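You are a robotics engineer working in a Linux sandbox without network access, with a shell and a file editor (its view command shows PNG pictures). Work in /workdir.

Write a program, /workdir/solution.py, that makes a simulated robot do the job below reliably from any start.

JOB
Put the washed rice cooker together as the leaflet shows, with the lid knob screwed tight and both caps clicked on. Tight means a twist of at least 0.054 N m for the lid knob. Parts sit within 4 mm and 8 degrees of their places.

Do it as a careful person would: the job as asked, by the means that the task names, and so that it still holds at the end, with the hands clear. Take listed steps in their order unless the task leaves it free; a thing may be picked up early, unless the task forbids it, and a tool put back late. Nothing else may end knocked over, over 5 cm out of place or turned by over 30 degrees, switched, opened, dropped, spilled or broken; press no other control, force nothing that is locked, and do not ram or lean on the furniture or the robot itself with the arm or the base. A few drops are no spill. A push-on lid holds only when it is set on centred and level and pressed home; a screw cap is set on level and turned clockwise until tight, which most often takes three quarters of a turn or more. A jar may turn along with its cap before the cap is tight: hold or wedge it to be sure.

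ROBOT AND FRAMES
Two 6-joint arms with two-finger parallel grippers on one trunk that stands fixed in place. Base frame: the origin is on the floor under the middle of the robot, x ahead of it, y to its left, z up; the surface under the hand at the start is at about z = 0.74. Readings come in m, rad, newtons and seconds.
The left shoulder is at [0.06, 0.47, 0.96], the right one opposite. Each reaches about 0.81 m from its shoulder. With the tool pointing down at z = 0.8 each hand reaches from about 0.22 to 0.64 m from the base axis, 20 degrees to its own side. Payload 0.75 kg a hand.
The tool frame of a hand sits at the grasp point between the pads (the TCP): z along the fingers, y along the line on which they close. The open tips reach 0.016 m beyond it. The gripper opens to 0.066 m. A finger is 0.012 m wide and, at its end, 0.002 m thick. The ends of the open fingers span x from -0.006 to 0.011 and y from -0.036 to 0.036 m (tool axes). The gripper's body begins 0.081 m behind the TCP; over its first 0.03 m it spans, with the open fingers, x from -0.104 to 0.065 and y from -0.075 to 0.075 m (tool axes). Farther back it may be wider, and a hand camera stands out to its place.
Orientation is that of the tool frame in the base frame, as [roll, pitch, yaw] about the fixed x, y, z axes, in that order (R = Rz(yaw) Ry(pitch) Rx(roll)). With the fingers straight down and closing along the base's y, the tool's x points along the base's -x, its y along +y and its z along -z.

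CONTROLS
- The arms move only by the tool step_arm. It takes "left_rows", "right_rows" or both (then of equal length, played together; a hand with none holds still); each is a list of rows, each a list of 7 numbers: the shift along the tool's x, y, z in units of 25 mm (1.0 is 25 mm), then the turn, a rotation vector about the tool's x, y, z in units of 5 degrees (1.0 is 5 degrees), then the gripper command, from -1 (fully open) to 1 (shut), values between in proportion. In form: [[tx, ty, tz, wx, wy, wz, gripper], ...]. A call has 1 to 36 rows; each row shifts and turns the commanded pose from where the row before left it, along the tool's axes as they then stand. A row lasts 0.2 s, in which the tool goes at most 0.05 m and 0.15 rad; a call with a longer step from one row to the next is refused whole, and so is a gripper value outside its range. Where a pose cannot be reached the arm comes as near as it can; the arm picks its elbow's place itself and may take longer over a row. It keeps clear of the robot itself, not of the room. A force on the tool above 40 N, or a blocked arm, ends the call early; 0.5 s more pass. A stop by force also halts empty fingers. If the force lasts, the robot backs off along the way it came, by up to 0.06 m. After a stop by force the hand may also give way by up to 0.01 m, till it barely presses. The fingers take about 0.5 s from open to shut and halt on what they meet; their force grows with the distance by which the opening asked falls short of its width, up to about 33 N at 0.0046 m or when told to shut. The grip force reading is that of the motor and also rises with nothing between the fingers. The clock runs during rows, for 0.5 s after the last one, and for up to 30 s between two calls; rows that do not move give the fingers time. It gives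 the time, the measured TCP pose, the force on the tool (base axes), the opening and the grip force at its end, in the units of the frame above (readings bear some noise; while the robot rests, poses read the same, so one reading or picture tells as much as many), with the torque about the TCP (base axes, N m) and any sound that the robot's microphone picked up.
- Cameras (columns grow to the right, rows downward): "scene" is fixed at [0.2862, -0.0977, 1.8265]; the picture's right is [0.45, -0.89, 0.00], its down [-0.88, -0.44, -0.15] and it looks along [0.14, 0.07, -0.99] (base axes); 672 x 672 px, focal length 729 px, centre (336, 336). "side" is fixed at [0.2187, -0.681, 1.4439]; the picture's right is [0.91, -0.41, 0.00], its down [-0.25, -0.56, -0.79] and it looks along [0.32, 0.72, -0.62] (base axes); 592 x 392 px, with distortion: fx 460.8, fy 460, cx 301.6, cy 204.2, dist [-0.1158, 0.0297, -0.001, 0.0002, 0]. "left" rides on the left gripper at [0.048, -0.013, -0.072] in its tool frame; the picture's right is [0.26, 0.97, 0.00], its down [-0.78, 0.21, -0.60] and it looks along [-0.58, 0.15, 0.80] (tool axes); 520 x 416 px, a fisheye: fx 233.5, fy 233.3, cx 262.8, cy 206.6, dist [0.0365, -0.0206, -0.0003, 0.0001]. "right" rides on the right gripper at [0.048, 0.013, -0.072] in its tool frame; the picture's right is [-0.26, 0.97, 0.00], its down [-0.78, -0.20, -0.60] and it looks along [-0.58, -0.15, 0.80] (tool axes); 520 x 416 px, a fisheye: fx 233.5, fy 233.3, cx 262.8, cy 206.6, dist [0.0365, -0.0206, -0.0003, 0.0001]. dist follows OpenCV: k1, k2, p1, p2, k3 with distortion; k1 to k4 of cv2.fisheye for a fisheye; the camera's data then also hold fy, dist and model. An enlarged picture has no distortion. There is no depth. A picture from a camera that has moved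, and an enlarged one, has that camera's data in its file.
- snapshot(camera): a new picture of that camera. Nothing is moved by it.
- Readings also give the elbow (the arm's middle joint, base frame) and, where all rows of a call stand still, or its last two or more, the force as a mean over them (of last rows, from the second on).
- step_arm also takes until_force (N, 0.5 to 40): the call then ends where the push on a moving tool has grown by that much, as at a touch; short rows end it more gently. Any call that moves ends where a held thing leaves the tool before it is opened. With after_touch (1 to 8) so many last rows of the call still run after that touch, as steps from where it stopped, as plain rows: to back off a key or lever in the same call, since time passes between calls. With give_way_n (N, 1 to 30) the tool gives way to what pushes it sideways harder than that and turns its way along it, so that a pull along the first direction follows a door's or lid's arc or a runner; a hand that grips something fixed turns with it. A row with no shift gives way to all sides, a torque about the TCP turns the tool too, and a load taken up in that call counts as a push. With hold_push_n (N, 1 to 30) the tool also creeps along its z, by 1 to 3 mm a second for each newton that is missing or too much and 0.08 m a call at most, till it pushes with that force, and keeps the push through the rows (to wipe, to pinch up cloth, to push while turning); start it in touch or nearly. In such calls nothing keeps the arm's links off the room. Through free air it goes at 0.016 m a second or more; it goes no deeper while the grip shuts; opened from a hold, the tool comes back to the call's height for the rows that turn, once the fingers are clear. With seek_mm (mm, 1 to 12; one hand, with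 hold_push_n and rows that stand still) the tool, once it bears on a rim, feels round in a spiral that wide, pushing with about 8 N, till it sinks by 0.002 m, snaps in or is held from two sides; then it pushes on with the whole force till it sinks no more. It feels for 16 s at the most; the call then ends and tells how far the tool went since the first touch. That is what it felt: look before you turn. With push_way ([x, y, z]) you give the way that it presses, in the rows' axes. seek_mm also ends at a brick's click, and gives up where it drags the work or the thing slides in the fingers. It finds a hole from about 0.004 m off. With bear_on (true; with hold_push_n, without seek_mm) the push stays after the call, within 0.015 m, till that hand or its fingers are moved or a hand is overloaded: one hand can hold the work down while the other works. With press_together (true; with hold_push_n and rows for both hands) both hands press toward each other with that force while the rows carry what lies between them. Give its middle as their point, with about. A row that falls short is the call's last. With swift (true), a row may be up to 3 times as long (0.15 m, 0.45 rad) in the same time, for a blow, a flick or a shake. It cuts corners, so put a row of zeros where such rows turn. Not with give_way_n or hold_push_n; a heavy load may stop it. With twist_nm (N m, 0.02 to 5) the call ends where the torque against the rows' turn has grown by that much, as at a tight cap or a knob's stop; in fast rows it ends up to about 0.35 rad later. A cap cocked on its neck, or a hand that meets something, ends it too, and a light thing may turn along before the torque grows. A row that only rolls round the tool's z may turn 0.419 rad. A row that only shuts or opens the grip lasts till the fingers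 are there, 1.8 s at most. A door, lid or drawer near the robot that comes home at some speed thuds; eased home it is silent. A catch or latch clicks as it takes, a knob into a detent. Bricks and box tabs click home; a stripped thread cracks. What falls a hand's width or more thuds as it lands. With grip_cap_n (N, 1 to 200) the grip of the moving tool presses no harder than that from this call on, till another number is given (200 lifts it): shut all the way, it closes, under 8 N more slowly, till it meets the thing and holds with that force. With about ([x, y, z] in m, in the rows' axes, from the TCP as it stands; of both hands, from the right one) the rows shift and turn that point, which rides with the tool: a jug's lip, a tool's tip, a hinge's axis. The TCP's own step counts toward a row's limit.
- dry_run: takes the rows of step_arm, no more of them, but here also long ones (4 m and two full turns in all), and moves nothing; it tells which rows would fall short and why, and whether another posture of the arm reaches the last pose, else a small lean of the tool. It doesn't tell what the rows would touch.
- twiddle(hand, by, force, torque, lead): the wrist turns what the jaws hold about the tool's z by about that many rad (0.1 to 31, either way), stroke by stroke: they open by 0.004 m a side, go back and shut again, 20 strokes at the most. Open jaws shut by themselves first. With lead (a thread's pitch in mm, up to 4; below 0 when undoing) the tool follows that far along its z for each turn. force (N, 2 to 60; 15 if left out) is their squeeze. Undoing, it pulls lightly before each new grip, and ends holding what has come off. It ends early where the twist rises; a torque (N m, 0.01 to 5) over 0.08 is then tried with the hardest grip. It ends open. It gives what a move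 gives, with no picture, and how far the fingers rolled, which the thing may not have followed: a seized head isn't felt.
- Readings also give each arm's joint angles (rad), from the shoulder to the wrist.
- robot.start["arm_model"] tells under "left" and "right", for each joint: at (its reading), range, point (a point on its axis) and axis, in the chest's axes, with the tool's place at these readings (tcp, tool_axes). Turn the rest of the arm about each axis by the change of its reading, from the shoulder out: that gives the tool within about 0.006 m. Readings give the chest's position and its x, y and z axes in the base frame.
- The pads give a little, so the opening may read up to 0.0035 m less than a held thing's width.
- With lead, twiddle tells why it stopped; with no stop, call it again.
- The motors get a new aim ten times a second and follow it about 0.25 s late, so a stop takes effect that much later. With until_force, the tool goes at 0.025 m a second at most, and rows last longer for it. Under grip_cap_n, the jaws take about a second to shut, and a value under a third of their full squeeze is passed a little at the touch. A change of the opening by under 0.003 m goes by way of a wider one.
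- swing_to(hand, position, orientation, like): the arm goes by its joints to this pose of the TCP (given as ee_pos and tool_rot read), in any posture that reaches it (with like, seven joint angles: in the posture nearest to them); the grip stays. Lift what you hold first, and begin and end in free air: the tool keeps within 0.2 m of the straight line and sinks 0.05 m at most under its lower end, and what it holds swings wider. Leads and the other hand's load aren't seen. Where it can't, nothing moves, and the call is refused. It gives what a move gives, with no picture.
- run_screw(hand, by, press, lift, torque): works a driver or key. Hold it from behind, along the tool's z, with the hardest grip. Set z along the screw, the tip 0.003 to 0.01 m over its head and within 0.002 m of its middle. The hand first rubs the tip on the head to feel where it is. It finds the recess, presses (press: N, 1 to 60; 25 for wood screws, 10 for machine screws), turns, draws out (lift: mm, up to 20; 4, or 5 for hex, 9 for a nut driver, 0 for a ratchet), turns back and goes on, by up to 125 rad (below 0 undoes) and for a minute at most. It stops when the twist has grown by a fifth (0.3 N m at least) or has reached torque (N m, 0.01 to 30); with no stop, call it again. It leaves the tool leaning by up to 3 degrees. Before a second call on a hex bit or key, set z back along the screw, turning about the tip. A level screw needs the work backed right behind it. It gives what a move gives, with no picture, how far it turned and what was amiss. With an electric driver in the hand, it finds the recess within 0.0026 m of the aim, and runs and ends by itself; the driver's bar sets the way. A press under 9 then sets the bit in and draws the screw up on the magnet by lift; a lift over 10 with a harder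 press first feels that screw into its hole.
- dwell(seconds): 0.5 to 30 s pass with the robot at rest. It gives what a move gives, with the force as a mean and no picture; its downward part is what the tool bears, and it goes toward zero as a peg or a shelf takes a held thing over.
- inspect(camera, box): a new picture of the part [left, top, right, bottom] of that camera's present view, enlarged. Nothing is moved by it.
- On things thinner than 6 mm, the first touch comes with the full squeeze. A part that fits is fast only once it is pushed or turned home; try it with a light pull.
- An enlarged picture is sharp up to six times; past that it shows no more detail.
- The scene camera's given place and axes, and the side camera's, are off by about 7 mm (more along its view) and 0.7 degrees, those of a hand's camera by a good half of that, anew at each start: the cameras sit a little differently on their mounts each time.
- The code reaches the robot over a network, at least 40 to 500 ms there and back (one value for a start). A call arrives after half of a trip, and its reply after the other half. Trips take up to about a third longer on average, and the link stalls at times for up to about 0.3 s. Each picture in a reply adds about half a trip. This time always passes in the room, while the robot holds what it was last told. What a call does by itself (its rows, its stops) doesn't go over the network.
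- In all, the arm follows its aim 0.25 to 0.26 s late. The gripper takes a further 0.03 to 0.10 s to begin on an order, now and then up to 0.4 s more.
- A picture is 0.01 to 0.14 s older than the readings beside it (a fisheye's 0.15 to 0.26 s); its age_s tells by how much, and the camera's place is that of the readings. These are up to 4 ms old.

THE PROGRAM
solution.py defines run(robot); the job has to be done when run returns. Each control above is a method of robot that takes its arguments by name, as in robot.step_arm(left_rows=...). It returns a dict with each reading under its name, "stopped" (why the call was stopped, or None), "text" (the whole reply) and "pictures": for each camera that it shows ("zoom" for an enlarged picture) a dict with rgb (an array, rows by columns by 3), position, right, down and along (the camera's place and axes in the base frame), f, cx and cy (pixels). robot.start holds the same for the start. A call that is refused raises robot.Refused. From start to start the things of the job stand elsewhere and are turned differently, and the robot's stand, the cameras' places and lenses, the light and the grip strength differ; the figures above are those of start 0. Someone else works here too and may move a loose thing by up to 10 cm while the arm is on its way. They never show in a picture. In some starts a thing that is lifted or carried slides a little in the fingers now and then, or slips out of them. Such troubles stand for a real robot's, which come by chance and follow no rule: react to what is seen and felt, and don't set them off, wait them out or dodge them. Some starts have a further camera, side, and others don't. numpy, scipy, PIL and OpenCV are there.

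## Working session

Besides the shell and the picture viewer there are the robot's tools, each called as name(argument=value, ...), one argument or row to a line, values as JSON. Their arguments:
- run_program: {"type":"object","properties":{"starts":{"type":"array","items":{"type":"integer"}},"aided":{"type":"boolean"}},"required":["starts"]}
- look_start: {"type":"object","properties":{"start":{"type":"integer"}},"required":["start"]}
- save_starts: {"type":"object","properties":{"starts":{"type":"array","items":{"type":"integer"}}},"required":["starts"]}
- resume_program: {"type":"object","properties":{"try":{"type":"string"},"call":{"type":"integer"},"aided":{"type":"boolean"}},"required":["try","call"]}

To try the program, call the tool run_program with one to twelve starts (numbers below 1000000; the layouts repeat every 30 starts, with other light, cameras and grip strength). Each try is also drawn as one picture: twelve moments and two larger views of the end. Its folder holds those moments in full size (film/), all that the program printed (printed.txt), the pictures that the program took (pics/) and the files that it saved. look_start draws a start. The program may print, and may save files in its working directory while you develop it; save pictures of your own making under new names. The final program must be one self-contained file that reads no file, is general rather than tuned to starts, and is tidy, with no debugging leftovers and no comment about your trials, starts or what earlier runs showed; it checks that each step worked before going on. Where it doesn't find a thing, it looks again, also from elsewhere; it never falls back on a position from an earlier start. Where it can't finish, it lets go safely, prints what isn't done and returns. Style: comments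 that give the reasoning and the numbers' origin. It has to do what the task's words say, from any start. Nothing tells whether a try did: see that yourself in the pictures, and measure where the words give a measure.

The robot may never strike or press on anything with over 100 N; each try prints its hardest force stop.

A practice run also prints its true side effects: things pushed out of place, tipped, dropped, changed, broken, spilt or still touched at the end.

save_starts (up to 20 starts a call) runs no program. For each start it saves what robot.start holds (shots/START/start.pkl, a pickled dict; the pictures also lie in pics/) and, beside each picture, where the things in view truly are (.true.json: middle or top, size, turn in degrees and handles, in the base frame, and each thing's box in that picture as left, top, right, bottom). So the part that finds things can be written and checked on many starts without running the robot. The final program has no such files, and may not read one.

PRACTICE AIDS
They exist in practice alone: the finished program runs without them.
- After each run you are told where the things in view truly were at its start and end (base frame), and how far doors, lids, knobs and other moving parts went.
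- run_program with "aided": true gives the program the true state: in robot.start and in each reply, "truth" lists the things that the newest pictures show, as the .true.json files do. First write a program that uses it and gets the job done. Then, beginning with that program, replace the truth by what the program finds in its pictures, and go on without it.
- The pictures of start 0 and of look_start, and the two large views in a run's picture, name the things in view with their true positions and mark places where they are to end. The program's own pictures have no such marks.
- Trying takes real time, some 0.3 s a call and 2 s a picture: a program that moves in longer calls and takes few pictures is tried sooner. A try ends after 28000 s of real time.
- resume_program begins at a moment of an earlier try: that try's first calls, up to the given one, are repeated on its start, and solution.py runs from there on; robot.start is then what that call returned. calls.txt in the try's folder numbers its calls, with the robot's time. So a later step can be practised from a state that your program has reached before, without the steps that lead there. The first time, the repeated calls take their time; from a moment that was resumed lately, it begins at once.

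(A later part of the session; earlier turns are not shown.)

```bash
cd /workdir && cut -c1-210 runs/027_start2/notes.txt | grep -v "look \[" | head -230
```

```text
[4 11s] cooker 0.49785615270492795 [568.   54.9 751.9   5.9  -7.   10.6]
[9 17s] left fingers 0.7896197080426927 [-2.4  1.9  4.7  0.4 -2.3 -5.4] 55
[23 40s] [-17.3  -4.4  -0.4  29.4   2.9 -24.8  -0.6   1.1   0.7  -1.5  -1.   -0.7  -1.5   3.4   0.9   0.5  -1.    0.6   4.3   2.    1.3]
[23 40s] [[-0.2 -0.1 -0.1  0.3 -2.   1. ]
 [ 0.2  0.2  0.1 -0.4 -0.1 -0.1]
 [-0.4  0.3 -0.1 -0.2 -0.8 -1.3]
 [ 0.1 -0.  -0.1  0.1  0.3  0.8]
 [-0.  -0.3  0.1  0.4  0.8 -0.4]]
[29 48s] right fingers 0.5798931826691537 [-1.6 -1.3  9.1 -8.1  2.1 -2.2] 28
[44 74s] [ 17.4  -6.4   5.  -20.4   3.9 -29.1  -2.3  -0.5   0.5  10.7  -3.7  -0.8   1.2   5.6   1.8   1.9   1.1   0.6   4.6   2.4  -1.5]
[44 74s] [[-0.1  0.2 -0.1 -1.1 -1.5 -1.4]
 [-0.3  0.2 -0.4 -0.2 -2.7 -0.6]
 [ 0.  -0.2 -0.2  0.8  0.1  0.9]
 [ 0.4 -0.1  0.1  0.9  1.9  1.1]
 [-0.3  0.1  0.1 -1.  -0.4 -1. ]]
[46 77s] SAVED s0.pkl after call 46
[46 77s] off switch cap [-113.6   26.   -42.5    0.     0.   418.9]
[46 77s] ===== switch cap Lw26:15@24>15@0
[48 81s] look switch cap 0.67 169 [ 0.6  0.4 -0.2  3.   3.5  3.4]
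[53 84s] pick miss [-0.6 -0.3 -0.4 -2.7 -8.2  1.7]
[54 85s] shut pad [-208.3   26.    10.5] w 25.3 gf 32 F [ 0.  -0.8  1.3] M [17.  0.  2.]
[55 87s] lifted pad [-209.4   28.4   41.5] w 25.3 gf 33 F [-0.6  1.  -4. ] M [-11. -10.  -7.]
[61 95s] held 0.59 0.59 141 [-0.7 -0.5  0.7  3.7 22.5 -4.9]
[61 95s] base cooker 0.39 523 [-0.1  0.3 -0.4  0.6 -3.3  0.8]
[67 106s] hover [ 0.3 -0.3 -5.8 -6.2 -2.9 -3.7]
[67 106s]   feel [ 0.3 -0.3 -5.8] 0 Fz 0.3
[68 108s]   feel [-0.2  0.3 -4.5] 0 Fz 1.6
[69 109s]   feel [-0.2  0.6 -0.8] 0 Fz 1.6
[71 112s] open pad [-97.4  -0.5  55.4] w 42.4 gf 0 F [-0.   0.7  0.9] M [ 3. -5. -2.]
[73 114s] look switch cap 0.74 169 [-0.1  0.8  0.9  3.8  8.3 10.3]
[73 114s] off switch cap [ 0.1  0.3  2.9  3.8  8.3 11.8]
[73 114s] press Lw0:15@0>15@0
[78 120s] push 4 [-0.4 -0.1 -0.4  2.8  1.5 -1.9]
[78 120s]  pad [-93.    0.1  66.3] w 4.7 gf 0 F [-1.4  0.   6.8] M [-14.  -7.  -7.]
[79 121s] push 7 [ 1.5 -0.1  1.6 -0.8 -6.5 -0.9]
[79 121s]  pad [-94.9   0.1  64.3] w 4.7 gf 0 F [-7.4  6.5  6.2] M [-15.  -4.  -4.]
[80 123s]    >> None heard: snap
[80 123s] push 10 [ 3.1  0.6  5.4 -3.7 -9.5  1.2]
[80 123s]  pad [-96.5  -0.6  60.5] w 4.7 gf 0 F [-9.4  7.7  9.5] M [ 8. 15.  3.]
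[81 127s] FIT switch cap True {'switch cap'}
[81 127s]    truth switch cap switch ca [469.  54. 801.] y90.0 t0; rice cook [551.  65. 802.] y-90.0 t0;
[81 127s] SAVED s1.pkl after call 81
[81 127s] off drip cup [-153.  -167.9  -50.     0.     0.  -593.4]
[81 127s] ===== drip cup Lw40:15@-124>15@-90
[83 131s] look drip cup 0.58 337 [-0.1  0.4 -0.9  5.2 -2.2 -3.4]
[86 135s] pick miss [-0.5 -0.2 -0.7 -2.3 -0.1 -1.9]
[87 136s] shut pad [-152.2  -67.5   28.6] w 38.8 gf 33 F [-4.5  5.9  2.3] M [21. 14. -2.]
[88 138s] lifted pad [-153.8  -67.2   60.4] w 38.8 gf 33 F [-1.6  1.5 -3.9] M [-11.  -8.   2.]
[93 147s] held 0.59 0.59 295 [  0.4   0.   -0.2 -14.2  -1.5  -3.3]
[93 147s] base cooker 0.43 592 [ 0.   0.1 -0.6  3.1  0.6 -0.7]
[97 150s] hover [  0.6  -0.1 -12.6  -7.2  -0.   -1.5]
[97 150s]   feel [  0.6  -0.1 -12.6] 0 Fz 1.6
[98 152s]   feel [ 1.4 -0.3 -9.7] 0 Fz 0.6
[99 153s]   feel [-0.2 -0.3 -9.2] 0 Fz 0.0
[100 154s]   feel [-2.1  0.  -3.8] 1 Fz 3.8
[101 156s]   feel [-2.7 -0.   0.6] 0 Fz 8.9
[103 159s] open pad [ 3.2 99.  79.8] w 55.9 gf 0 F [ 3.3 -2.   0.8] M [12.  9.  0.]
[105 161s] look drip cup 0.58 305 [ -0.1  -1.4  -0.1  -5.4  -2.6 -13.6]
[105 161s] off drip cup [  2.5  -1.4  -0.1  -5.4  -2.6 -18.1]
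[105 161s] FIT drip cup True {'switch cap'}
[105 161s]    truth drip cup drip cup [568. 154. 819.] y-91.0 t0; rice cook [552.  65. 802.] y-91.0 t0;
[105 161s] SAVED s2.pkl after call 105
[105 161s] off inner pot [ 20. 225. -45.   0.   0.   0.]
[105 161s] ===== inner pot Lw7:12@14>12@-30
[107 163s] look inner pot 0.44 201 [ 0.2  0.2  0.2 -2.6  1.1  0. ]
[111 165s] pick miss [ 0.3 -0.3 -0.3 -5.  -2.5  2.2]
[112 166s] shut pad [-38.3 210.3  70.7] w 5.9 gf 33 F [-6.6  3.6  1. ] M [-11.  -2.   3.]
[113 168s] lifted pad [-41.7 211.1  98.4] w 5.7 gf 33 F [-1.4 -0.  -6.3] M [-7. -6. -4.]
[121 177s] held 0.38 0.54 154 [ 1.4 -6.6  4.6 67.3  2.3 20.6]
[121 177s] base cooker 0.48 564 [  1.2  -0.7  -0.3  -3.6  -2.9 -13.2]
[126 181s] hover [ -0.3   0.3 -56.9 -46.7 -45.  -11.2]
[126 181s]   feel [ -0.3   0.3 -56.9] 0 Fz -1.3
[127 182s]   feel [ -0.1   0.1 -54.4] 0 Fz 0.9
[128 183s]   feel [  0.    0.3 -54.2] 0 Fz -3.1
[129 184s]   feel [ -0.8   1.  -55.4] 1 Fz -4.9
[130 186s]   feel [ -1.4   1.4 -55.3] 2 Fz 4.1
[131 187s]   feel [ -0.7  -0.1 -47.6] 3 Fz 1.1
[132 188s]   feel [ -0.5  -0.2 -45.4] 0 Fz -0.4
[133 189s]   feel [ -0.1  -0.7 -41.6] 0 Fz -3.7
[134 191s]   feel [  0.6  -1.  -32.8] 0 Fz 1.6
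[135 192s]   feel [ -0.5  -1.4 -29.4] 0 Fz -2.9
[136 193s]   feel [ -2.9   1.  -29.3] 0 Fz 1.0
[137 195s]   feel [ -1.7  -0.1 -26. ] 1 Fz 0.4
[138 197s]   feel [ -2.6   1.5 -24.2] 0 Fz 3.2
[139 198s]   feel [ -0.5  -1.9 -13.9] 0 Fz 1.0
[140 200s]   feel [-0.4 -0.  -9.7] 0 Fz -0.8
[141 201s]   feel [-2.9  3.6 -6.5] 0 Fz 2.2
[142 203s]   feel [-1.6  1.7 -4.5] 0 Fz -0.5
[143 204s]   feel [-1.2  1.  -3.7] 0 Fz 0.5
[144 206s]   feel [-1.3  0.2  0.5] 0 Fz 3.7
[146 209s] open pad [-44.8  25.8 120.8] w 22.6 gf 0 F [ 0.8 -1.2  0.6] M [ 8. 16.  1.]
[148 212s] look inner pot 0.49 173 [ 1.8 -1.8 -0.1 -1.9 -2.3 -0. ]
[148 212s] off inner pot [ 3.2 -2.  -0.1 -1.9 -2.3  0. ]
[148 212s] FIT inner pot True {'switch cap'}
[148 212s]    truth inner pot inner pot [569.  52. 834.] y-134.0 t0; rice cook [553.  65. 802.] y-91.0 t0;
[148 212s] SAVED s3.pkl after call 148
[148 212s] off steam basket [-150.2  227.   -99.3    0.     0.     0. ]
[148 212s] ===== steam basket Lw16:30@-90>30@-45
[151 215s] look steam basket 0.54 451 [ 0.6  0.2 -0.  -2.2 -1.5 -0. ]
[156 219s] pick miss [-0.7 -0.3  0.2 -3.7  1.1  3.6]
[157 220s] shut pad [-145.6  225.1   27.9] w 14.6 gf 33 F [-5.   1.5  2.5] M [17. -8.  2.]
[158 222s] lifted pad [-145.2  225.7   55.7] w 14.6 gf 33 F [-1.7  0.6 -5.2] M [  0. -13.   9.]
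[163 231s] held 0.41 0.41 155 [ 0.8 -0.4 -0.3  2.3  2.  -1.7]
[163 231s] base inner pot 0.35 44 [ 0.2 -0.2  0.4  0.8  0.6 -0. ]
[171 239s] hover [ -0.2  -0.  -23.7  -3.   -9.7   2. ]
[171 239s]   feel [ -0.2  -0.  -23.7] 0 Fz -0.5
[172 240s]   feel [  0.   -0.1 -16.8] 0 Fz -1.2
[173 241s]   feel [ -0.6   1.8 -12. ] 0 Fz 2.5
[174 242s]   feel [ 2.1 -0.9 -0.8] 0 Fz -1.4
[176 245s] open pad [  2.5  -1.7 128.1] w 31.7 gf 0 F [-0.1  0.3 -0.2] M [ 8. 16.  0.]
[179 248s] look steam basket 0.51 456 [ 2.  -1.1 -0.6 -2.9 -3.  -0. ]
[179 248s] off steam basket [-0.1 -0.2 -0.6 -2.9 -3.  -0. ]
[179 248s] FIT steam basket True {'switch cap'}
[179 248s]    truth steam basket steam bas [569.  52. 867.] y-45.0 t0; rice cook [553.  65. 802.] y-91.0 t0;
[179 248s] SAVED s4.pkl after call 179
[179 248s] off lid [ -27.  -214.8 -120.3    0.     0.   959.9]
[179 248s] off lid knob [-213.2    5.   -29.9   -7.9 -453.7    0. ]
[179 248s] ===== lid Rw5:45@84>45@32
[183 253s] look lid 0.46 560 [  0.9   0.2  -0.1   1.    0.5 -10.4]
[189 258s] pick miss [-0.5  0.6  0.4  4.1 -0.3 10. ]
[190 261s] shut pad [ -22.5 -217.    35.3] w 4.7 gf 33 F [-3.9 -2.6  4.9] M [15. -1. -2.]
[191 263s] lifted pad [ -24.9 -216.9   60. ] w 4.7 gf 33 F [ 3.9  1.7 -5.6] M [  1. -13. -18.]
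[197 273s] held 0.4 0.4 202 [ 0.7 -0.8  1.  11.  -1.8  3.9]
[197 273s] base steam basket 0.48 31 [ 0.1  0.6 -1.7  6.1 -8.8 -0. ]
[202 280s] hover [  0.1  -0.1  -3.4  13.6 -10.3   6.6]
[202 280s]   feel [ 0.1 -0.1 -3.4] 0 Fz -2.0
[203 282s]   feel [ 0.4 -3.1 -0.8] 0 Fz -2.5
[205 291s] open pad [  3.2   3.4 155.2] w 20.5 gf 0 F [7.1 8.8 6.6] M [-11.   2.  -3.]
[208 295s] look lid 0.38 559 [ 1.2  2.2 -0.3 -0.3  1.5  4.2]
[208 295s] off lid [ 0.8  5.3 -0.3 -0.3  1.5 57.5]
[208 295s] off lid knob [-241.1 -215.  -149.9   24.9 -453.3   -0. ]
[208 295s] FIT lid True {'switch cap'}
[208 295s]    truth lid cooker li [569.  56. 889.] y-86.0 t0; rice cook [553.  65. 802.] y-91.0 t0;
[208 295s] SAVED s5.pkl after call 208
[208 295s] off lid knob [-241.1 -215.  -150.2   24.9 -453.3   -0. ]
[208 295s] ===== lid knob Lw32:32@-63>30@-41
[211 300s] look lid knob 0.43 112 [-0.   1.4 -0.6 19.3  3.   9.4]
[218 305s] pick miss [ 0.3 -0.8 -0.5  2.   2.9  3.1]
[219 306s] shut pad [-243.8 -210.3    9.6] w 31.0 gf 33 F [-2.8  7.8  1.9] M [-2.  0. -2.]
[220 308s] lifted pad [-245.2 -209.6   42.3] w 31.0 gf 33 F [ 0.7 -1.2 -3.3] M [-18.  -3.  -1.]
[224 314s] held 0.5 0.5 101 [ 0.9 -0.5 -0.7 15.5  6.2 -7.7]
[224 314s] base lid 0.45 417 [-0.3 -0.6 -1.1  0.   2.  25.6]
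[226 316s] hover [ -0.4   0.2 -10.1   0.7  -6.2   3.3]
[226 316s]   feel [ -0.4   0.2 -10.1] 0 Fz 2.9
[227 319s]   feel [ 1.  -0.5 -3.7] 0 Fz 2.9
[228 321s]   feel [ 0.7  0.3 -1.9] 0 Fz 1.6
[229 324s]   feel [ 0.8  0.3 -1.9] 0 Fz -1.6
[230 326s]   feel [ 0.1  0.8 -2. ] 1 Fz -1.6
[231 329s]   feel [-0.5  1.4 -1.9] 2 Fz 4.5
[233 334s] open pad [  5.2   0.9 163.9] w 48.1 gf 0 F [ 3.7 -2.9  1.2] M [-5.  0.  4.]
[235 336s] look lid knob 0.54 112 [ 1.3 -1.1  0.4 20.7 -1.8  0. ]
[235 336s] off lid knob [ 1.7 -2.5  3.4 20.7 -1.8  0. ]
[235 336s] off vent cap [-193.3 -248.2 -143.3    0.     0.    -0. ]
[237 339s] lid 0.56 0.53
[237 340s] strokes left 3 -109.99999999999999 lean 50.0
[244 353s] push pad [ -0.6  -0.7 166.7] w 30.0 gf 33 F [-1.8  0.3  5. ] M [ 1. 12.  2.]
[245 384s] turn pad [  4.2   1.9 166.4] w 30.0 gf 34 F [-10.6   6.3   3. ] M [-13. -24.  16.]
[252 403s] push pad [  1.1  -0.8 165.9] w 30.4 gf 34 F [-9.5 10.8  5. ] M [-17.  -8.  -9.]
[253 417s] turn pad [  3.    0.4 165.9] w 30.2 gf 33 F [-9.4  5.3  3.8] M [-10. -11.  17.]
[258 432s] push pad [  0.4   0.2 166.2] w 30.8 gf 33 F [ 0.1 -2.1  6.4] M [14. 18. 16.]
[259 446s] turn pad [  2.4   1.3 166.1] w 30.6 gf 33 F [-9.8  5.2  4. ] M [ -8. -14.  17.]
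[262 450s] off vent cap [-195.3 -245.  -143.3    0.     0.    -0. ]
[264 453s] lid 0.57 0.54
[264 453s] TURNED [-330.2   -6.9  323.3   -3.5] centre [ 2.7 -3.2]
[264 453s]    truth  lid knob [569.  51. 910.] y-149.0 t0; cooker li [569.  51. 889.] y-95.0 t0; steam bas [569.  53. 867.] y-45.0 t0; inner pot [569.  53. 834.] y-135.0 t0; rice cook [553.  64. 802.] y-91.0 t0
[264 453s] strokes left 3 -109.99999999999999 lean 45.0
[269 462s] push pad [ -1.4   1.5 166.7] w 30.2 gf 32 F [-3.   4.6 -0.1] M [ 4. -4. -3.]
[270 472s] turn pad [ -0.9   2.6 167.4] w 30.0 gf 33 F [-13.7   7.   -2. ] M [  7. -20.  13.]
[279 490s] push pad [ -1.1   1.4 159.5] w 30.8 gf 33 F [-10.1  13.1   2.1] M [-20.  -6.  -9.]
[280 505s] turn pad [ -1.1   1.9 159.2] w 30.6 gf 32 F [-10.7   5.1   1.9] M [ -8. -34.  16.]
[288 521s] push pad [ -1.6   1.1 165.7] w 31.0 gf 33 F [ 1.9 -4.5  8.2] M [ 1. 18. 11.]
[289 541s] turn pad [ -0.7   2.2 165.6] w 31.0 gf 33 F [-10.1   5.1   2.5] M [-18. -32.  17.]
[292 548s] off vent cap [-192.1 -237.5 -143.3    0.     0.     0. ]
[294 551s] lid 0.59 0.51
[294 551s] TURNED [-331.3  -81.   573.7  -84.5] centre [ 0.  -0.6]
[294 551s]    truth  lid knob [566.  54. 910.] y-122.0 t0; cooker li [566.  54. 889.] y-175.0 t0; steam bas [566.  55. 867.] y-47.0 t0; inner pot [568.  54. 834.] y-135.0 t0; rice cook [553.  64. 802.] y-91.0 t
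[294 551s] strokes left 1 92.52029472090565 lean 45.0
[302 562s] push pad [ -1.9   1.6 162.5] w 30.8 gf 33 F [-1.4  0.6  2.8] M [ 21.  27. -13.]
[303 580s] turn pad [ -2.3   2.8 163.3] w 30.6 gf 33 F [-6.4  9.4 -0.3] M [-20. -24. -15.]
[306 591s] off vent cap [-155.6 -205.1 -143.3    0.     0.    -0. ]
[308 593s] lid 0.58 0.49
[308 593s] TURNED [ 93.2  11.5 492.  -73. ] centre [-1.8  3. ]
[308 593s]    truth  lid knob [564.  57. 910.] y-29.0 t0; cooker li [564.  57. 889.] y-164.0 t0; steam bas [565.  56. 867.] y-46.0 t0; inner pot [568.  54. 834.] y-135.0 t0; rice cook [553.  64. 802.] y-91.0 t0
[308 593s] strokes left 3 -109.99999999999999 lean 50.0
[315 602s] push pad [  0.2   0.4 162.2] w 30.2 gf 33 F [-1.4 -0.3  6.5] M [-17.   7. -11.]
[316 618s] turn pad [  0.4   1.7 162. ] w 30.2 gf 33 F [-10.5   5.    4. ] M [  3. -19.  15.]
[323 629s] push pad [  0.6  -0.3 165.8] w 30.8 gf 34 F [-9.4 11.9  4.6] M [-24.   6.  -8.]
[324 648s] turn pad [  1.2  -0.5 165.6] w 30.6 gf 33 F [-9.9  5.3  3.2] M [-17. -24.  18.]
[329 659s] push pad [ -0.6  -0.6 166.9] w 30.8 gf 33 F [-7.1  8.9  5.2] M [ 2. 11.  7.]
[330 679s] turn pad [  2.1   1.2 166.7] w 30.6 gf 34 F [-8.8  4.7  5.3] M [-18. -30.  18.]
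[333 685s] off vent cap [-161.2 -210.1 -143.3    0.     0.    -0. ]
[335 688s] lid 0.59 0.51
[335 688s] TURNED [-330.2   -9.4  812.8  -82.4] centre [ 2.1 -2.2]
[335 688s]    truth  lid knob [568.  52. 909.] y-1.0 t0; cooker li [568.  52. 889.] y-173.0 t0; steam bas [568.  52. 867.] y-47.0 t0; inner pot [568.  54. 834.] y-135.0 t0; rice cook [553.  64. 802.] y-91.0 t0;
[335 688s] strokes left 3 -90.72673436593159 lean 45.0
[341 697s] push pad [  0.5   2.4 166. ] w 30.2 gf 33 F [-2.6  1.1  7.5] M [-16.  -9. -11.]
[342 709s] turn pad [  1.1   2.9 165.8] w 30.2 gf 33 F [-8.4  4.9  4.3] M [-14. -15.  17.]
[347 722s] push pad [ -0.4   1.8 165.8] w 30.2 gf 33 F [-5.7  6.4  5.8] M [ 2. 11.  3.]
[348 737s] turn pad [  1.4   1.6 165.4] w 30.2 gf 33 F [-7.7  5.3  4.5] M [-16. -27.  13.]
[353 749s] push pad [ -0.9   0.9 165. ] w 30.0 gf 32 F [-4.5  5.   4.6] M [ 2. 22. 12.]
[354 766s] turn pad [  1.3   2.9 165.2] w 30.0 gf 33 F [-8.6  6.2  4.3] M [  1. -18.  21.]
[357 772s] off vent cap [-159.1 -203.7 -143.3    0.     0.     0. ]
[359 775s] lid 0.56 0.49
[359 775s] TURNED [-271.5   -9.4 1074.9  -91.8] centre [ 1.2 -1.9]
[359 775s]    truth  lid knob [567.  52. 908.] y84.0 t0; cooker li [567.  52. 889.] y178.0 t0; steam bas [568.  54. 867.] y-50.0 t0; inner pot [568.  53. 834.] y-136.0 t0; rice cook [553.  64. 802.] y-91.0 t0;
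[359 775s] strokes left 1 -14.999999999999998 lean 50.0
[365 782s] push pad [ -1.8   1.3 166.4] w 30.2 gf 33 F [-3.2  3.5  6.5] M [-11.  -9.  -2.]
[366 793s] turn pad [ -1.6   1.  166.7] w 30.2 gf 33 F [-6.1  3.2  4.9] M [ -8. -19.  17.]
[369 799s] off vent cap [-152.  -203.7 -143.3    0.     0.    -0. ]
[371 801s] lid 0.56 0.5
[371 801s] TURNED [ -14.5   -6.9 1082.5  -98.7] centre [ 2.1 -2.4]
[371 801s]    truth  lid knob [568.  52. 908.] y69.0 t0; cooker li [568.  52. 889.] y171.0 t0; steam bas [568.  53. 867.] y-51.0 t0; inner pot [568.  53. 834.] y-136.0 t0; rice cook [553.  64. 802.] y-91.0 t0;
[371 801s] strokes left 1 106.7275778303535 lean 50.0
[378 810s] push pad [ -3.7   3.7 165.1] w 30.2 gf 33 F [-11.2   5.3  -0.1] M [-16.  -6.  19.]
[379 821s] turn pad [ -5.2   1.  165.8] w 30.0 gf 33 F [-7.9 10.7 -0.5] M [ -7. -17. -18.]
[382 826s] off vent cap [-148.4 -203.6 -143.3    0.     0.     0. ]
[384 828s] lid 0.58 0.54
[384 828s] TURNED [ 107.3  109.  1084.1   10.3] centre [-2.1  1.8]
[384 828s]    truth  lid knob [564.  56. 908.] y178.0 t0; cooker li [564.  56. 889.] y-80.0 t0; steam bas [565.  55. 867.] y-48.0 t0; inner pot [566.  53. 834.] y-136.0 t0; rice cook [553.  64. 802.] y-91.0 t0;
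[384 828s] strokes left 1 -10.267589988438617 lean 45.0
[392 839s] push pad [ -0.3   0.5 164.2] w 31.0 gf 33 F [-8.   8.  11.2] M [-15.  -4. -10.]
[393 847s] turn pad [ -0.2  -0.3 164.2] w 31.0 gf 33 F [-7.   4.8  9.2] M [ -7. -21.  18.]
[396 853s] off vent cap [-186.8 -251.5 -143.3    0.     0.     0. ]
[398 856s] lid 0.55 0.53
[398 856s] TURNED [  -9.9   -8.8 1085.2    1.4] centre [ 0.5 -0.9]
[398 856s]    truth  lid knob [566.  53. 908.] y169.0 t0; cooker li [566.  53. 889.] y-89.0 t0; steam bas [565.  54. 867.] y-49.0 t0; inner pot [566.  53. 834.] y-136.0 t0; rice cook [553.  64. 802.] y-91.0 t0;
[398 856s] FIT lid knob True {'switch cap', 'lid knob'}
[398 856s]    truth lid knob lid knob [566.  53. 908.] y169.0 t0; rice cook [553.  64. 802.] y-91.0 t0;
[398 856s] SAVED s6.pkl after call 398
[398 856s] off vent cap [-190.  -243.1 -143.3    0.     0.    -0. ]
```

```bash
cd /workdir && cut -c1-190 runs/027_start2/notes.txt | grep -v "look \[" | sed -n '231,290p'; echo ------ 6; cut -c1-190 runs/027_start6/notes.txt | grep -v "look \[" | sed -n '14,60p'
```

```text
[398 857s] ===== vent cap Rw19:30@-62>30@29 Lw19:52@-105>52@-88
[399 858s]    >> None right hand out of reach, approached as far as the arm can: row 5 (row 5: joint 5 at its end (1 is at the shoulder); short by 0.008 m and 0.0 rad)
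[400 859s] look vent cap 0.73 32 [ 2.  -0.4  0.  -0.  -1.7 -0. ]
[401 860s]    >> None right hand out of reach, approached as far as the arm can: row 7 (row 7: joint 5 at its end (1 is at the shoulder); short by 0.008 m and 0.052 rad)
[402 861s]    >> None right hand out of reach, approached as far as the arm can: row 2 (row 2: joint 5 at its end (1 is at the shoulder); short by 0.008 m and 0.035 rad)
[403 862s]    >> None right hand out of reach, approached as far as the arm can: row 5 (row 5: joint 5 at its end (1 is at the shoulder); short by 0.008 m and 0.052 rad)
[404 862s]    >> None right hand out of reach, approached as far as the arm can: row 2 (row 2: joint 5 at its end (1 is at the shoulder); short by 0.009 m and 0.035 rad)
[405 863s]    >> None right hand out of reach, approached as far as the arm can: row 6 (row 6: joint 5 at its end (1 is at the shoulder); short by 0.008 m and 0.052 rad)
[407 864s]    >> None right hand out of reach, approached as far as the arm can: row 2 (row 2: joint 5 at its end (1 is at the shoulder); short by 0.007 m and 0.052 rad)
[408 865s]    >> None right hand out of reach, approached as far as the arm can: row 5 (row 5: joint 5 at its end (1 is at the shoulder); short by 0.007 m and 0.052 rad)
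[409 866s]    >> None right hand out of reach, approached as far as the arm can: row 6 (row 6: joint 5 at its end (1 is at the shoulder); short by 0.008 m and 0.052 rad)
[410 867s]    >> None right hand out of reach, approached as far as the arm can: row 11 (row 11: joint 5 at its end (1 is at the shoulder); short by 0.008 m and 0.052 rad)
[413 870s] pick miss [  -1.8   -3.9 -319.6   28.6  -34.8   39.8]
[414 871s] TROUBLE the fingers do not hold it
[416 872s]    >> None right hand out of reach, approached as far as the arm can: row 5 (row 5: joint 5 at its end (1 is at the shoulder); short by 0.006 m and 0.0 rad)
[418 875s]    truth vent cap vent cap [ 414. -189.  757.] y-32.0 t0; rice cook [553.  64. 802.] y-91.0 t0;
[418 875s] off vent cap [-192.  -242.1 -143.3    0.     0.    -0. ]
[418 876s] ===== vent cap Rw19:22@-92>22@29 Lw19:52@-105>52@-88
[420 879s] look vent cap 0.64 70 [ 3.4 -1.6 -0.7  1.9 -0.8  0. ]
[424 882s] pick miss [-0.1  0.1 -1.6  0.8  1.6 -0.5]
[425 883s] shut pad [-150.1 -243.4   12.5] w 17.9 gf 33 F [-5.6 -5.8  2.2] M [-8.  3. -2.]
[426 884s] lifted pad [-149.2 -243.3   41.6] w 17.9 gf 33 F [-0.5 -0.9 -3.8] M [ 15. -12.   2.]
[430 892s] held 0.37 0.5 53 [  0.7  -1.    1.3  23.4 -18.8 -11.3]
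[438 900s] hover [ 0.1 -0.5  0.5  0.7 -0.2  2.2]
[438 900s]   feel [ 0.1 -0.5  0.5] 0 Fz 2.1
[440 902s] open pad [-170.8   -0.7   13.5] w 35.0 gf 0 F [0.8 0.8 0.9] M [-17.   8. -10.]
[442 904s] look vent cap 0.67 69 [-3.4  0.3 -0.9  2.5 -0.7 -0. ]
[442 904s] off vent cap [-211.4    0.3 -144.2    2.5   -0.7   -0. ]
[442 905s] ===== vent cap Lw19:52@-104>52@-88
[445 911s] look vent cap 0.41 84 [0.4 0.6 1.  0.3 2.9 0. ]
[449 914s] pick miss [-0.5 -0.  -1.3  3.2  4.3  3.7]
[450 915s] shut pad [-171.7    0.9   12.7] w 17.7 gf 33 F [-3.1  2.2  2.4] M [ -6.  11. -13.]
[451 917s] lifted pad [-171.3    0.2   44.5] w 17.7 gf 33 F [ 5.6 -4.4 -4.5] M [  2. -12.  18.]
[456 924s] held 0.69 0.69 61 [ -0.6  -0.1   1.5  -3.9 -18.4   5. ]
[456 924s] base lid 0.39 302 [-0.5 -0.4 -0.6 -4.7  3.8 26.2]
[457 925s]    >> None left hand out of reach, approached as far as the arm can: row 1 (row 1: joint 2 at its end (1 is at the shoulder); short by 0.006 m and 0.035 rad)
[466 940s] hover [  0.2  -0.6  -1.2 -14.2 -13.8  22.9]
[466 940s]   feel [ 0.2 -0.6 -1.2] 0 Fz -0.8
[468 943s] open pad [ 39.1   1.6 178.9] w 32.7 gf 0 F [-3.2  1.1  0.4] M [-12. -12.   9.]
[470 946s] look vent cap 0.14 84 [ -3.3  10.4  -1.9 -46.8  97.6   0.2]
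[470 946s] TROUBLE the vent cap is not where it should be
[474 952s]    truth vent cap vent cap [606.  56. 904.] y102.0 t30; rice cook [553.  64. 802.] y-91.0 t0;
[474 952s] off vent cap [   3.5    2.9    4.6   20.2 -523.3   -0. ]
[474 958s] handy {np.float64(-1.0471975511965976): inf, np.float64(1.0471975511965976): inf, np.float64(-1.5707963267948966): inf, np.float64(1.5707963267948966): inf, np.float64(-2.09439510
[474 958s] off vent cap [   3.5    2.9    4.6   20.2 -523.3   -0. ]
[475 963s] lid 0.57 0.17
[475 963s] TROUBLE the vent is not to be seen
[476 963s]    truth vent cap vent cap [606.  56. 904.] y102.0 t30; rice cook [553.  64. 802.] y-91.0 t0;
[476 963s] off vent cap [   5.2    2.     4.6   20.2 -523.3   -0. ]
[476 970s] handy {np.float64(-1.0471975511965976): inf, np.float64(1.0471975511965976): inf, np.float64(-1.5707963267948966): inf, np.float64(1.5707963267948966): inf, np.float64(-2.09439510
[476 970s] off vent cap [   5.2    2.     4.6   20.2 -523.3   -0. ]
[477 974s] lid 0.58 0.17
[477 974s] TROUBLE the vent is not to be seen
[478 975s]    truth vent cap vent cap [606.  56. 904.] y102.0 t30; rice cook [553.  64. 802.] y-91.0 t0;
[478 975s] off vent cap [   5.2    2.     4.6   20.2 -523.3   -0. ]
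[478 982s] handy {np.float64(-1.0471975511965976): inf, np.float64(1.0471975511965976): inf, np.float64(-1.5707963267948966): inf, np.float64(1.5707963267948966): inf, np.float64(-2.09439510
[478 982s] off vent cap [   5.2    2.     4.6   20.2 -523.3   -0. ]
[479 986s] lid 0.58 0.16
[479 986s] TROUBLE the vent is not to be seen
[480 986s]    truth vent cap vent cap [606.  56. 904.] y102.0 t30; rice cook [553.  64. 802.] y-91.0 t0;
------ 6
 [ 0.3 -0.1  0.   0.   0.8  1.6]
 [-0.1 -0.1  0.6 -0.6  1.7 -0.5]]
[46 78s] SAVED s0.pkl after call 46
[46 78s] off switch cap [ -44.6 -217.   -42.5    0.     0.  -314.2]
[46 79s] ===== switch cap Lw26:37@-18>37@0
[48 84s] look switch cap 0.67 144 [ 1.2 -0.5 -0.1  1.8 11.5  3.8]
[55 91s] pick miss [-0.1 -0.2  2.  -6.5 -8.1  3. ]
[56 92s] shut pad [-138.9 -216.8    8.1] w 25.3 gf 33 F [-2.9  7.1  1.9] M [-3. -6. -3.]
[57 94s] lifted pad [-138.7 -217.7   42.8] w 25.3 gf 33 F [  3.9 -10.8  -3.6] M [-7. -4. -8.]
[63 105s] held 0.83 0.83 123 [-1.2 -0.2  1.1  1.6 13.4 -0. ]
[63 105s] base cooker 0.46 444 [ 0.9 -0.2 -0.1  1.9 -3.5  5.3]
[66 109s] hover [-0.1  0.  -8.8 -7.2 -4.3 -7.7]
[66 109s]   feel [-0.1  0.  -8.8] 0 Fz 1.6
[67 110s]   feel [-0.3  0.5 -7.5] 0 Fz 2.6
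[68 112s]   feel [-0.3  0.7 -7. ] 0 Fz 4.5
[69 114s]   feel [-0.3  0.9 -6.5] 0 Fz 5.0
[70 116s]   feel [-0.7  1.  -6.7] 0 Fz 6.0
[71 117s]   feel [-0.7  0.4 -6.8] 1 Fz 5.3
[72 119s]   feel [-1.   0.3 -6.9] 2 Fz 7.4
[73 121s]   feel [-0.7  0.1 -6.4] 3 Fz 6.4
[74 123s]   feel [ 0.3 -0.4 -5.8] 4 Fz 5.4
[75 125s]   feel [ 0.4 -0.4 -5.7] 4 Fz 5.4
[76 127s]   feel [-0.2  0.4 -5.9] 5 Fz 6.1
[77 129s]   feel [ 1.1 -0.3 -4.8] 6 Fz 5.9
[78 131s]   feel [ 0.9 -0.4 -5.1] 0 Fz 6.9
[79 133s]   feel [ 0.6 -0.1 -5.2] 1 Fz 7.2
[80 134s]   feel [-0.8  2.1 -4.6] 2 Fz 7.9
[81 136s]   feel [-0.9  2.3 -4.3] 3 Fz 7.2
[82 138s]   feel [-0.   2.2 -3.5] 4 Fz 5.5
[83 140s]   feel [-1.6  2.5 -4.8] 0 Fz 6.5
[84 141s]   feel [-0.6  1.2 -4.3] 1 Fz 5.0
[85 143s]   feel [-0.7  1.1 -4.4] 2 Fz 6.4
[86 145s]   feel [-0.8  1.2 -4.4] 3 Fz 6.3
[87 147s]   feel [-0.9  1.1 -4.5] 4 Fz 6.3
[88 149s]   feel [-2.4  1.8 -5.8] 5 Fz 7.3
[89 150s]   feel [ 0.8 -1.1 -5.1] 6 Fz 5.1
[90 152s]   feel [-0.1  1.6 -4.6] 7 Fz 6.9
[91 153s]   feel [-0.3  1.8 -4.4] 8 Fz 7.5
[92 155s]   feel [-0.3  2.  -3.2] 9 Fz 6.3
[93 156s]   feel [ 0.1  1.9 -2. ] 10 Fz 7.3
[95 159s] open pad [-94.3   0.2  53.8] w 42.3 gf 0 F [ 0.8 -2.2  1.9] M [15.  2. 12.]
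[97 161s] look switch cap 0.31 143 [  6.1  -2.   -0.4  27.6 -66.   38.4]
[97 161s] off switch cap [  6.   -3.9   1.6  27.7 -66.   36.6]
[97 161s] ===== switch cap Lw26:18@6>15@0
[99 165s] look switch cap 0.47 178 [  2.2   0.9   5.8  14.2 -21.4  17.2]
[103 167s] pick miss [ 0.2 -0.  -0.8 -2.5  2.5 -2.2]
[104 168s] shut pad [-89.5  -3.7  60.5] w 25.3 gf 33 F [-0.1  0.4  2.2] M [17.  7.  6.]
```

```bash
cd /workdir && for s in 20 4; do echo ---- $s; cut -c1-170 runs/027_start$s/notes.txt | grep -E "=====|TURNED|FIT|TROUBLE|push [0-9]|held|base|hover|>>|strokes|handy|pick miss|\] look [a-z]" ; done
```

```text
---- 20
[46 78s] ===== switch cap Lw26:15@13>15@0
[48 81s] look switch cap 0.69 168 [ 0.3 -0.4  0.   1.7  7.5 -3. ]
[55 88s] pick miss [ 0.9 -0.3  2.9 -1.7 -0.5 -0.1]
[64 101s] held 0.65 0.65 136 [ -0.2   0.4   0.6 -10.4  17.  -12.6]
[64 101s] base cooker 0.4 541 [-0.2  0.3 -0.3 -0.2 -1.2 -0.5]
[67 106s] hover [-0.2  0.5 -9.8 -4.8 -7.7 -1.9]
[75 117s] look switch cap 0.73 169 [-0.9  0.2  0.7  6.3 19.4 -0.4]
[81 124s] push 4 [-0.   0.4 -0.5  3.7  1.6 -1.7]
[82 126s] push 7 [ 2.1  0.9  3.4 -5.1  0.8  2.7]
[83 128s]    >> None heard: snap
[83 128s] push 10 [ 3.4  1.2  6.2 -7.2 -4.1  2.2]
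[84 132s] FIT switch cap True {'switch cap'}
[84 132s] ===== drip cup Lw40:15@-76>15@-90
[86 135s] look drip cup 0.57 333 [ 0.4 -0.8 -1.1 -5.7 -2.4  2.8]
[90 139s] pick miss [ 0.4 -0.8  0.3 -6.7 -2.8 -2.7]
[97 148s] held 0.58 0.58 299 [ 1.   0.4 -0.3 -0.   3.9 -4.1]
[97 148s] base cooker 0.43 579 [ 0.1  0.1 -1.   3.2  0.9 -3.8]
[101 152s] hover [ -0.5  -0.  -17.7   1.2  -3.4  -0.2]
[110 163s] look drip cup 0.6 284 [ -0.3  -1.7  -0.7 -13.7  -4.   -3.6]
[110 163s] FIT drip cup True {'switch cap'}
[110 163s] ===== inner pot Lw7:12@-75>12@-45
[112 166s] look inner pot 0.56 175 [-1.4  0.7 -1.2  6.1  4.8 -0. ]
[118 170s] pick miss [ 0.4 -0.6 -1.   3.  -1.7 -3.9]
[125 180s] held 0.5 0.5 128 [ -0.8   8.6   3.  -91.3 -10.9   2.8]
[125 180s] base cooker 0.43 332 [ 0.1  0.4  0.3  1.8 -5.8 -7. ]
[135 190s] hover [ -0.5   0.3 -58.9 -48.9 -58.9  15.7]
[151 210s] look inner pot 0.52 160 [ 1.  -0.8 -0.6 -1.  -5.5  0. ]
[151 210s] FIT inner pot True {'switch cap'}
[151 210s] ===== steam basket Lw16:30@-90>30@-45
[154 214s] look steam basket 0.56 468 [-0.4 -0.5 -0.2 -2.5 -0.2 -0. ]
[158 217s] pick miss [ 0.4  0.3 -0.3  2.6  3.5 -1.3]
[166 229s] held 0.41 0.41 169 [1.3 0.3 0.3 1.5 2.7 0. ]
[166 229s] base inner pot 0.39 38 [-0.3 -0.6  0.  -0.5 -1.6 -0. ]
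[172 236s] hover [ -0.6  -0.1 -25.   -3.   -3.   -0.4]
[182 249s] look steam basket 0.48 445 [-0.7 -1.1 -0.7 -3.6 -1.5  0. ]
[182 249s] FIT steam basket True {'switch cap'}
[182 249s] ===== lid Rw5:45@-22>45@47
[186 254s] look lid 0.58 584 [  0.2   1.3  -0.3  -0.1  -0.5 -12.1]
[192 259s] pick miss [ 0.4  0.5 -0.2  4.4 -8.4  6.3]
[201 275s] held 0.44 0.44 206 [ -1.1   0.5   1.5 -10.4   0.    3.5]
[201 275s] base steam basket 0.62 63 [ 0.1  0.2 -0.8  0.9 -3.4  0. ]
[209 285s] hover [ -0.3   0.3  -3.8   9.7 -29.2   2. ]
[216 297s] look lid 0.38 580 [ 1.2  0.8 -1.3 -0.1  2.5 -8.4]
[216 297s] FIT lid True {'switch cap'}
[216 297s] ===== lid knob Rw32:45@-29>45@47
[218 301s] look lid knob 0.52 113 [ 0.5  1.8  0.8  4.9 -2.1 -0. ]
[223 305s] pick miss [ 0.9  0.2 -0.1  2.5 -6.9  1.5]
[232 320s] held 0.49 0.52 86 [-0.8  0.1  1.8 -3.5 -4.5  3.5]
[232 320s] base lid 0.27 549 [-0.6 -0.5 -2.4 -5.6  3.3 14.6]
[233 321s] hover [  0.3   0.3 -10.5  21.8 -21.4   5.1]
[244 341s] look lid knob 0.48 113 [-0.9 -0.4 -0.9 -3.   7.8 -0. ]
[246 345s] strokes left 3 -109.99999999999999 lean 50.0
[274 449s] TURNED [-331.5   -8.7  322.8   -3.5] centre [ 2.1 -2.8]
[274 450s] strokes left 3 -109.99999999999999 lean 50.0
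[300 549s] TURNED [-330.5   -6.9  646.4  -10.5] centre [ 1.6 -2.4]
[300 549s] strokes left 3 -109.99999999999999 lean 45.0
[329 642s] TURNED [-330.7   -3.6  973.5  -14.1] centre [-2.6  3.5]
[329 642s] strokes left 1 -111.50977989507476 lean 50.0
[344 680s] TURNED [-111.7  -11.8 1073.4  -25.9] centre [1.7 1.2]
[344 680s] strokes left 1 33.852067562686074 lean 50.0
[358 706s] TURNED [  33.9   34.6 1074.1    8.8] centre [-0.6  0.6]
[358 706s] strokes left 1 -8.781386007809303 lean 50.0
[371 732s] TURNED [  -8.2   -7.8 1074.5    1. ] centre [0.2 0. ]
[371 732s] FIT lid knob True {'lid knob', 'switch cap'}
[371 733s] ===== vent cap Lw19:37@-117>37@0
[373 735s] look vent cap 0.7 73 [-0.1 -0.8 -0.9  0.  -0.2 -0. ]
[380 741s] pick miss [ 0.7  0.   1.1 -0.6 -5.  -1.3]
[389 758s] held 0.54 0.6 51 [  1.5   0.7   0.4 -20.  123.1 -12.1]
[389 758s] base lid 0.65 122 [ 0.4  0.6 -0.4  1.5 -4.  -2.6]
[389 758s] TROUBLE the vent cap has turned too far in the fingers
[403 782s] ===== vent cap Lw19:37@-117>37@0
[405 784s] look vent cap 0.73 67 [ 0.3 -1.1 -1.1 -3.3  0.7 -0. ]
[409 787s] pick miss [-0.2 -0.1 -0.9 -4.6 -1.  -1.1]
[418 802s] held 0.57 0.57 50 [  0.8   0.6  -0.4 -14.5   8.9 -12.8]
[418 802s] base lid 0.31 102 [ -0.1   0.   -0.7   7.7   4.7 -51.5]
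[428 817s] hover [ -0.4  -1.6  -3.8 -24.6 -19.1 -17.3]
[451 849s]    >> None left hand out of reach, approached as far as the arm can: row 1 (row 1: the arm is stretched; short by 0.005 m and 0.0 rad)
[459 866s] held 0.58 0.7 37 [ 0.7  0.1  1.2 -1.4 90.4 -0.4]
[459 866s] base lid 0.68 112 [ -1.    1.5  -0.5   4.8  -0.5 -28.4]
[459 866s] TROUBLE the vent cap has turned too far in the fingers
[470 884s] ===== vent cap Lw19:60@17>60@-89
[472 887s] look vent cap 0.57 85 [ 1.   0.1 -0.7  1.7 -2.2 -0. ]
[476 889s] pick miss [-0.6  1.  -0.5  2.4 -0.3 -1.5]
[483 903s] held 0.67 0.71 43 [ -2.1   0.7   4.7 -23.5 -24.1 -18.8]
[483 903s] base lid 0.29 269 [-0.9  0.2 -0.7  0.4  3.3 -6.6]
[486 907s] hover [-0.  -0.4 -5.6  5.1  0.3 -3. ]
[500 935s] look vent cap 0.15 84 [  -1.7    8.4   -0.6 -159.8   77.7   -0.1]
[500 935s] TROUBLE the vent cap is not where it should be
[504 942s] handy {np.float64(-1.0471975511965976): np.float64(12.601614009728909), np.float64(1.0471975511965976): np.float64(11.57547188917279), np.float64(-1.5707963267
[505 944s] TROUBLE the vent is not to be seen
[506 948s] handy {np.float64(-1.0471975511965976): np.float64(15.707419946307125), np.float64(1.0471975511965976): inf, np.float64(-1.5707963267948966): np.float64(14.781
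[507 950s] TROUBLE the vent is not to be seen
[508 954s] handy {np.float64(-1.0471975511965976): np.float64(15.709203282117075), np.float64(1.0471975511965976): inf, np.float64(-1.5707963267948966): np.float64(14.784
[509 956s] TROUBLE the vent is not to be seen
[510 960s] handy {np.float64(-1.0471975511965976): np.float64(15.7093149758638), np.float64(1.0471975511965976): inf, np.float64(-1.5707963267948966): np.float64(14.78302
[511 962s] TROUBLE the vent is not to be seen
[512 966s] handy {np.float64(-1.0471975511965976): np.float64(15.709916468202918), np.float64(1.0471975511965976): inf, np.float64(-1.5707963267948966): np.float64(14.784
[513 969s] TROUBLE the vent is not to be seen
[514 973s] handy {np.float64(-1.0471975511965976): np.float64(15.71329324371773), np.float64(1.0471975511965976): inf, np.float64(-1.5707963267948966): np.float64(14.7871
[515 975s] TROUBLE the vent is not to be seen
[516 979s] handy {np.float64(-1.0471975511965976): np.float64(15.706800075251989), np.float64(1.0471975511965976): inf, np.float64(-1.5707963267948966): np.float64(14.781
[517 982s] TROUBLE the vent is not to be seen
[517 982s] FIT vent cap False {'lid knob', 'switch cap'}
---- 4
[45 85s] ===== switch cap Rw26:15@71>15@0
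[47 88s] look switch cap 0.59 201 [-0.3  0.1  0.2  0.3 -5.4 -2.6]
[51 92s] pick miss [-0.1  0.6 -0.9  2.7  2.4  6.7]
[59 111s] held 0.59 0.59 126 [ -2.7   0.8   0.9 -31.1  25.3 -12.4]
[59 111s] base cooker 0.37 519 [-0.1  0.  -0.4 -0.5 -2.9  0.7]
[61 114s] hover [ -0.1  -0.4 -10.2  -3.9   3.   -0.4]
[68 127s] look switch cap 0.57 206 [ -1.1   0.4   1.2  -3.6   8.8 -15.7]
[74 138s] push 4 [ 0.2  0.1  0.2 -8.6 -2.9 -4.7]
[75 141s] push 7 [  1.    0.3   2.8 -17.4   0.2  -1.8]
[76 143s]    >> None heard: snap
[76 143s] push 10 [  1.9   0.5   4.5 -18.4  -4.2   2.9]
[77 147s] FIT switch cap True {'switch cap'}
[77 147s] ===== drip cup Lw40:15@-84>15@-90
[79 151s] look drip cup 0.62 331 [-0.3 -1.6 -1.4 -4.5  1.9  7.4]
[84 155s] pick miss [-0.4  0.2 -0.2 -4.6 -1.4 -4.7]
[90 166s] held 0.58 0.58 288 [-1.3 -0.3  0.5  2.5  2.9  7.5]
[90 166s] base cooker 0.43 577 [-1.4  0.7 -2.1  2.   2.3 -1. ]
[96 173s] hover [ -0.2   0.2 -17.6 -10.3  -3.8  -1.8]
[105 187s] look drip cup 0.52 278 [ -0.9   1.1  -1.3 -13.6  -1.7   5.1]
[105 187s] FIT drip cup True {'switch cap'}
[105 187s] ===== inner pot Lw7:12@60>12@-30
[107 190s] look inner pot 0.41 208 [-1.4  1.1 -1.  -2.6  3.2 -0. ]
[112 195s] pick miss [-0.6  0.1  2.2  5.7  0.9 -3. ]
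[122 212s] held 0.55 0.55 144 [-1.8 -1.4  2.2  9.  -2.5 20.1]
[122 212s] base cooker 0.46 695 [ 0.3 -0.3 -0.5 -2.9 -1.3  2.6]
[126 217s] hover [  0.3   0.3 -59.2 -15.2 -16.7  -0.7]
[141 238s] look inner pot 0.47 174 [-0.4  0.5 -0.8 -1.2 -2.6 -0. ]
[141 238s] FIT inner pot True {'switch cap'}
[141 238s] ===== steam basket Lw16:22@14>22@-45
[144 243s] look steam basket 0.5 457 [-1.  -0.7  0.4 -0.1 -2.8  0. ]
[149 248s] pick miss [ 0.4  0.2 -0.8  3.3  2.4  3.2]
[157 264s] held 0.45 0.45 150 [ 0.5 -0.2  0.5 -1.1  4.2  0.5]
[157 264s] base inner pot 0.46 17 [ 0.1 -0.7  0.   0.3 -0.6 -0. ]
[163 270s] hover [  0.2   0.3 -24.5 -10.8  -8.2  -1.9]
[172 282s] look steam basket 0.5 439 [ 1.2 -0.7 -1.4 -3.3 -2.2  0. ]
[172 283s] FIT steam basket True {'switch cap'}
[172 283s] ===== lid Rw5:30@58>30@63
[176 289s] look lid 0.38 625 [ -0.2   0.2  -0.4  -0.2   2.1 -13.5]
[180 293s] pick miss [-0.1  0.7 -1.2  7.4  5.9  0.3]
[187 307s] held 0.4 0.4 161 [ -1.7   0.7   1.3 -11.5 -26.2   1.5]
[187 307s] base steam basket 0.49 42 [-0.6 -0.3 -0.4  4.7 -3.6 -0. ]
[192 313s] hover [-0.  -0.1 -6.8  1.7 -2.2 -1.3]
[200 336s] look lid 0.37 335 [ 0.4 -0.8 -0.9 14.2 -0.9 -8.4]
[200 336s] FIT lid True {'switch cap'}
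[200 336s] ===== lid knob Rw32:30@-21>30@47
[202 340s] look lid knob 0.42 112 [0.1 0.7 0.4 9.7 2.5 0. ]
[207 345s] pick miss [ -0.8  -0.6  -1.1 -13.2   3.5  -4.6]
[215 362s] held 0.52 0.52 96 [ 0.2  0.6  0.3  0.6 -6.2  1.9]
[215 362s] base lid 0.38 314 [  0.2   0.2  -0.7  -3.3   2.7 -15.7]
[221 372s] hover [ -0.5   0.1  -7.6   2.9 -11.2  -3.9]
[227 391s] look lid knob 0.49 112 [-0.9 -1.1 -0.1  3.9 22.6  0. ]
[229 395s] strokes left 3 -109.99999999999999 lean 45.0
[255 483s] TURNED [-331.2   -6.8  324.4   -2.2] centre [1.2 1. ]
[255 483s] strokes left 3 -109.99999999999999 lean 45.0
[285 614s] TURNED [-331.    -0.2  655.2   -2.5] centre [-0.3 -2.1]
[285 614s] strokes left 3 -109.99999999999999 lean 45.0
[314 727s] TURNED [-331.6    1.5  988.2   -1. ] centre [-1.3  0.5]
[314 727s] strokes left 1 -96.76332849732366 lean 45.0
[326 767s] TURNED [ -97.1  -12.9 1072.5  -13.9] centre [1.1 3.3]
[326 768s] strokes left 1 21.872670635931705 lean 45.0
[339 799s] TURNED [  21.8   22.1 1072.8    8.2] centre [-3.6  0.3]
[339 799s] strokes left 1 -8.201740210513647 lean 45.0
[351 824s] TURNED [  -7.4   -8.  1072.2    0.2] centre [-0.3  1.2]
[351 824s] FIT lid knob True {'switch cap', 'lid knob'}
[351 824s] ===== vent cap Lw19:30@-2>30@-14
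[353 827s] look vent cap 0.5 70 [ 0.4 -0.9 -1.1  1.2 11.8  0. ]
[357 831s] pick miss [  0.2   0.4  -1.1   1.6 -10.7   0.4]
[361 844s]    >> stopped in row 3 (left hand): the force on the tool passed its limit at 40 N (the readings are from after the stop); the commanded pose is now the measur
[361 844s] TROUBLE stopped in row 3 (left hand): the force on the tool passed its limit at 40 N (the readings are from after the stop); the commanded pose is now the meas
[362 848s]    >> stopped in row 4 (left hand): the force on the tool passed its limit at 40 N (the readings are from after the stop); the commanded pose is now the measur
[364 853s]    >> stopped in row 3 (left hand): the force on the tool passed its limit at 40 N (the readings are from after the stop); the commanded pose is now the measur
[368 863s] ===== vent cap Lw19:28@-87>30@-14
[370 866s] look vent cap 0.41 67 [ -1.2  -1.9  -2.1 -70.2 265.7 -12.1]
[370 867s] ===== vent cap Lw19:65@-108>60@-89
[372 869s] look vent cap 0.41 84 [  1.   -2.1   2.4 -34.4  36.8  -0. ]
[374 872s]    >> stopped in row 7 (left hand): the force on the tool passed its limit at 40 N (the readings are from after the stop); the commanded pose is now the measur
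[374 872s] TROUBLE stopped in row 7 (left hand): the force on the tool passed its limit at 40 N (the readings are from after the stop); the commanded pose is now the meas
[376 873s]    >> stopped in row 7 (left hand): the force on the tool passed its limit at 40 N (the readings are from after the stop); the commanded pose is now the measur
[378 875s]    >> stopped in row 5 (left hand): the force on the tool passed its limit at 40 N (the readings are from after the stop); the commanded pose is now the measur
[380 877s]    >> stopped in row 5 (left hand): the force on the tool passed its limit at 40 N (the readings are from after the stop); the commanded pose is now the measur
[382 880s] ===== vent cap Lw19:28@-87>30@-14
[384 883s] look vent cap 0.55 70 [ -2.3  -1.9  -2.3 -74.2 347.3 -14.7]
[384 889s] handy {np.float64(-1.0471975511965976): inf, np.float64(1.0471975511965976): inf, np.float64(-1.5707963267948966): inf, np.float64(1.5707963267948966): inf, np
[386 894s] strokes left 1 -61.28809021069514 lean 45.0
[399 935s] TURNED [ -60.9  -59.5 1073.6  -58.3] centre [-3.1  5.2]
[399 935s] TROUBLE no way to take the vent cap to its place
[400 938s] TROUBLE no way to take the vent cap to its place
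[401 940s] TROUBLE no way to take the vent cap to its place
[402 943s] TROUBLE no way to take the vent cap to its place
[403 946s] TROUBLE no way to take the vent cap to its place
[403 946s] FIT vent cap False {'switch cap', 'lid knob'}
```

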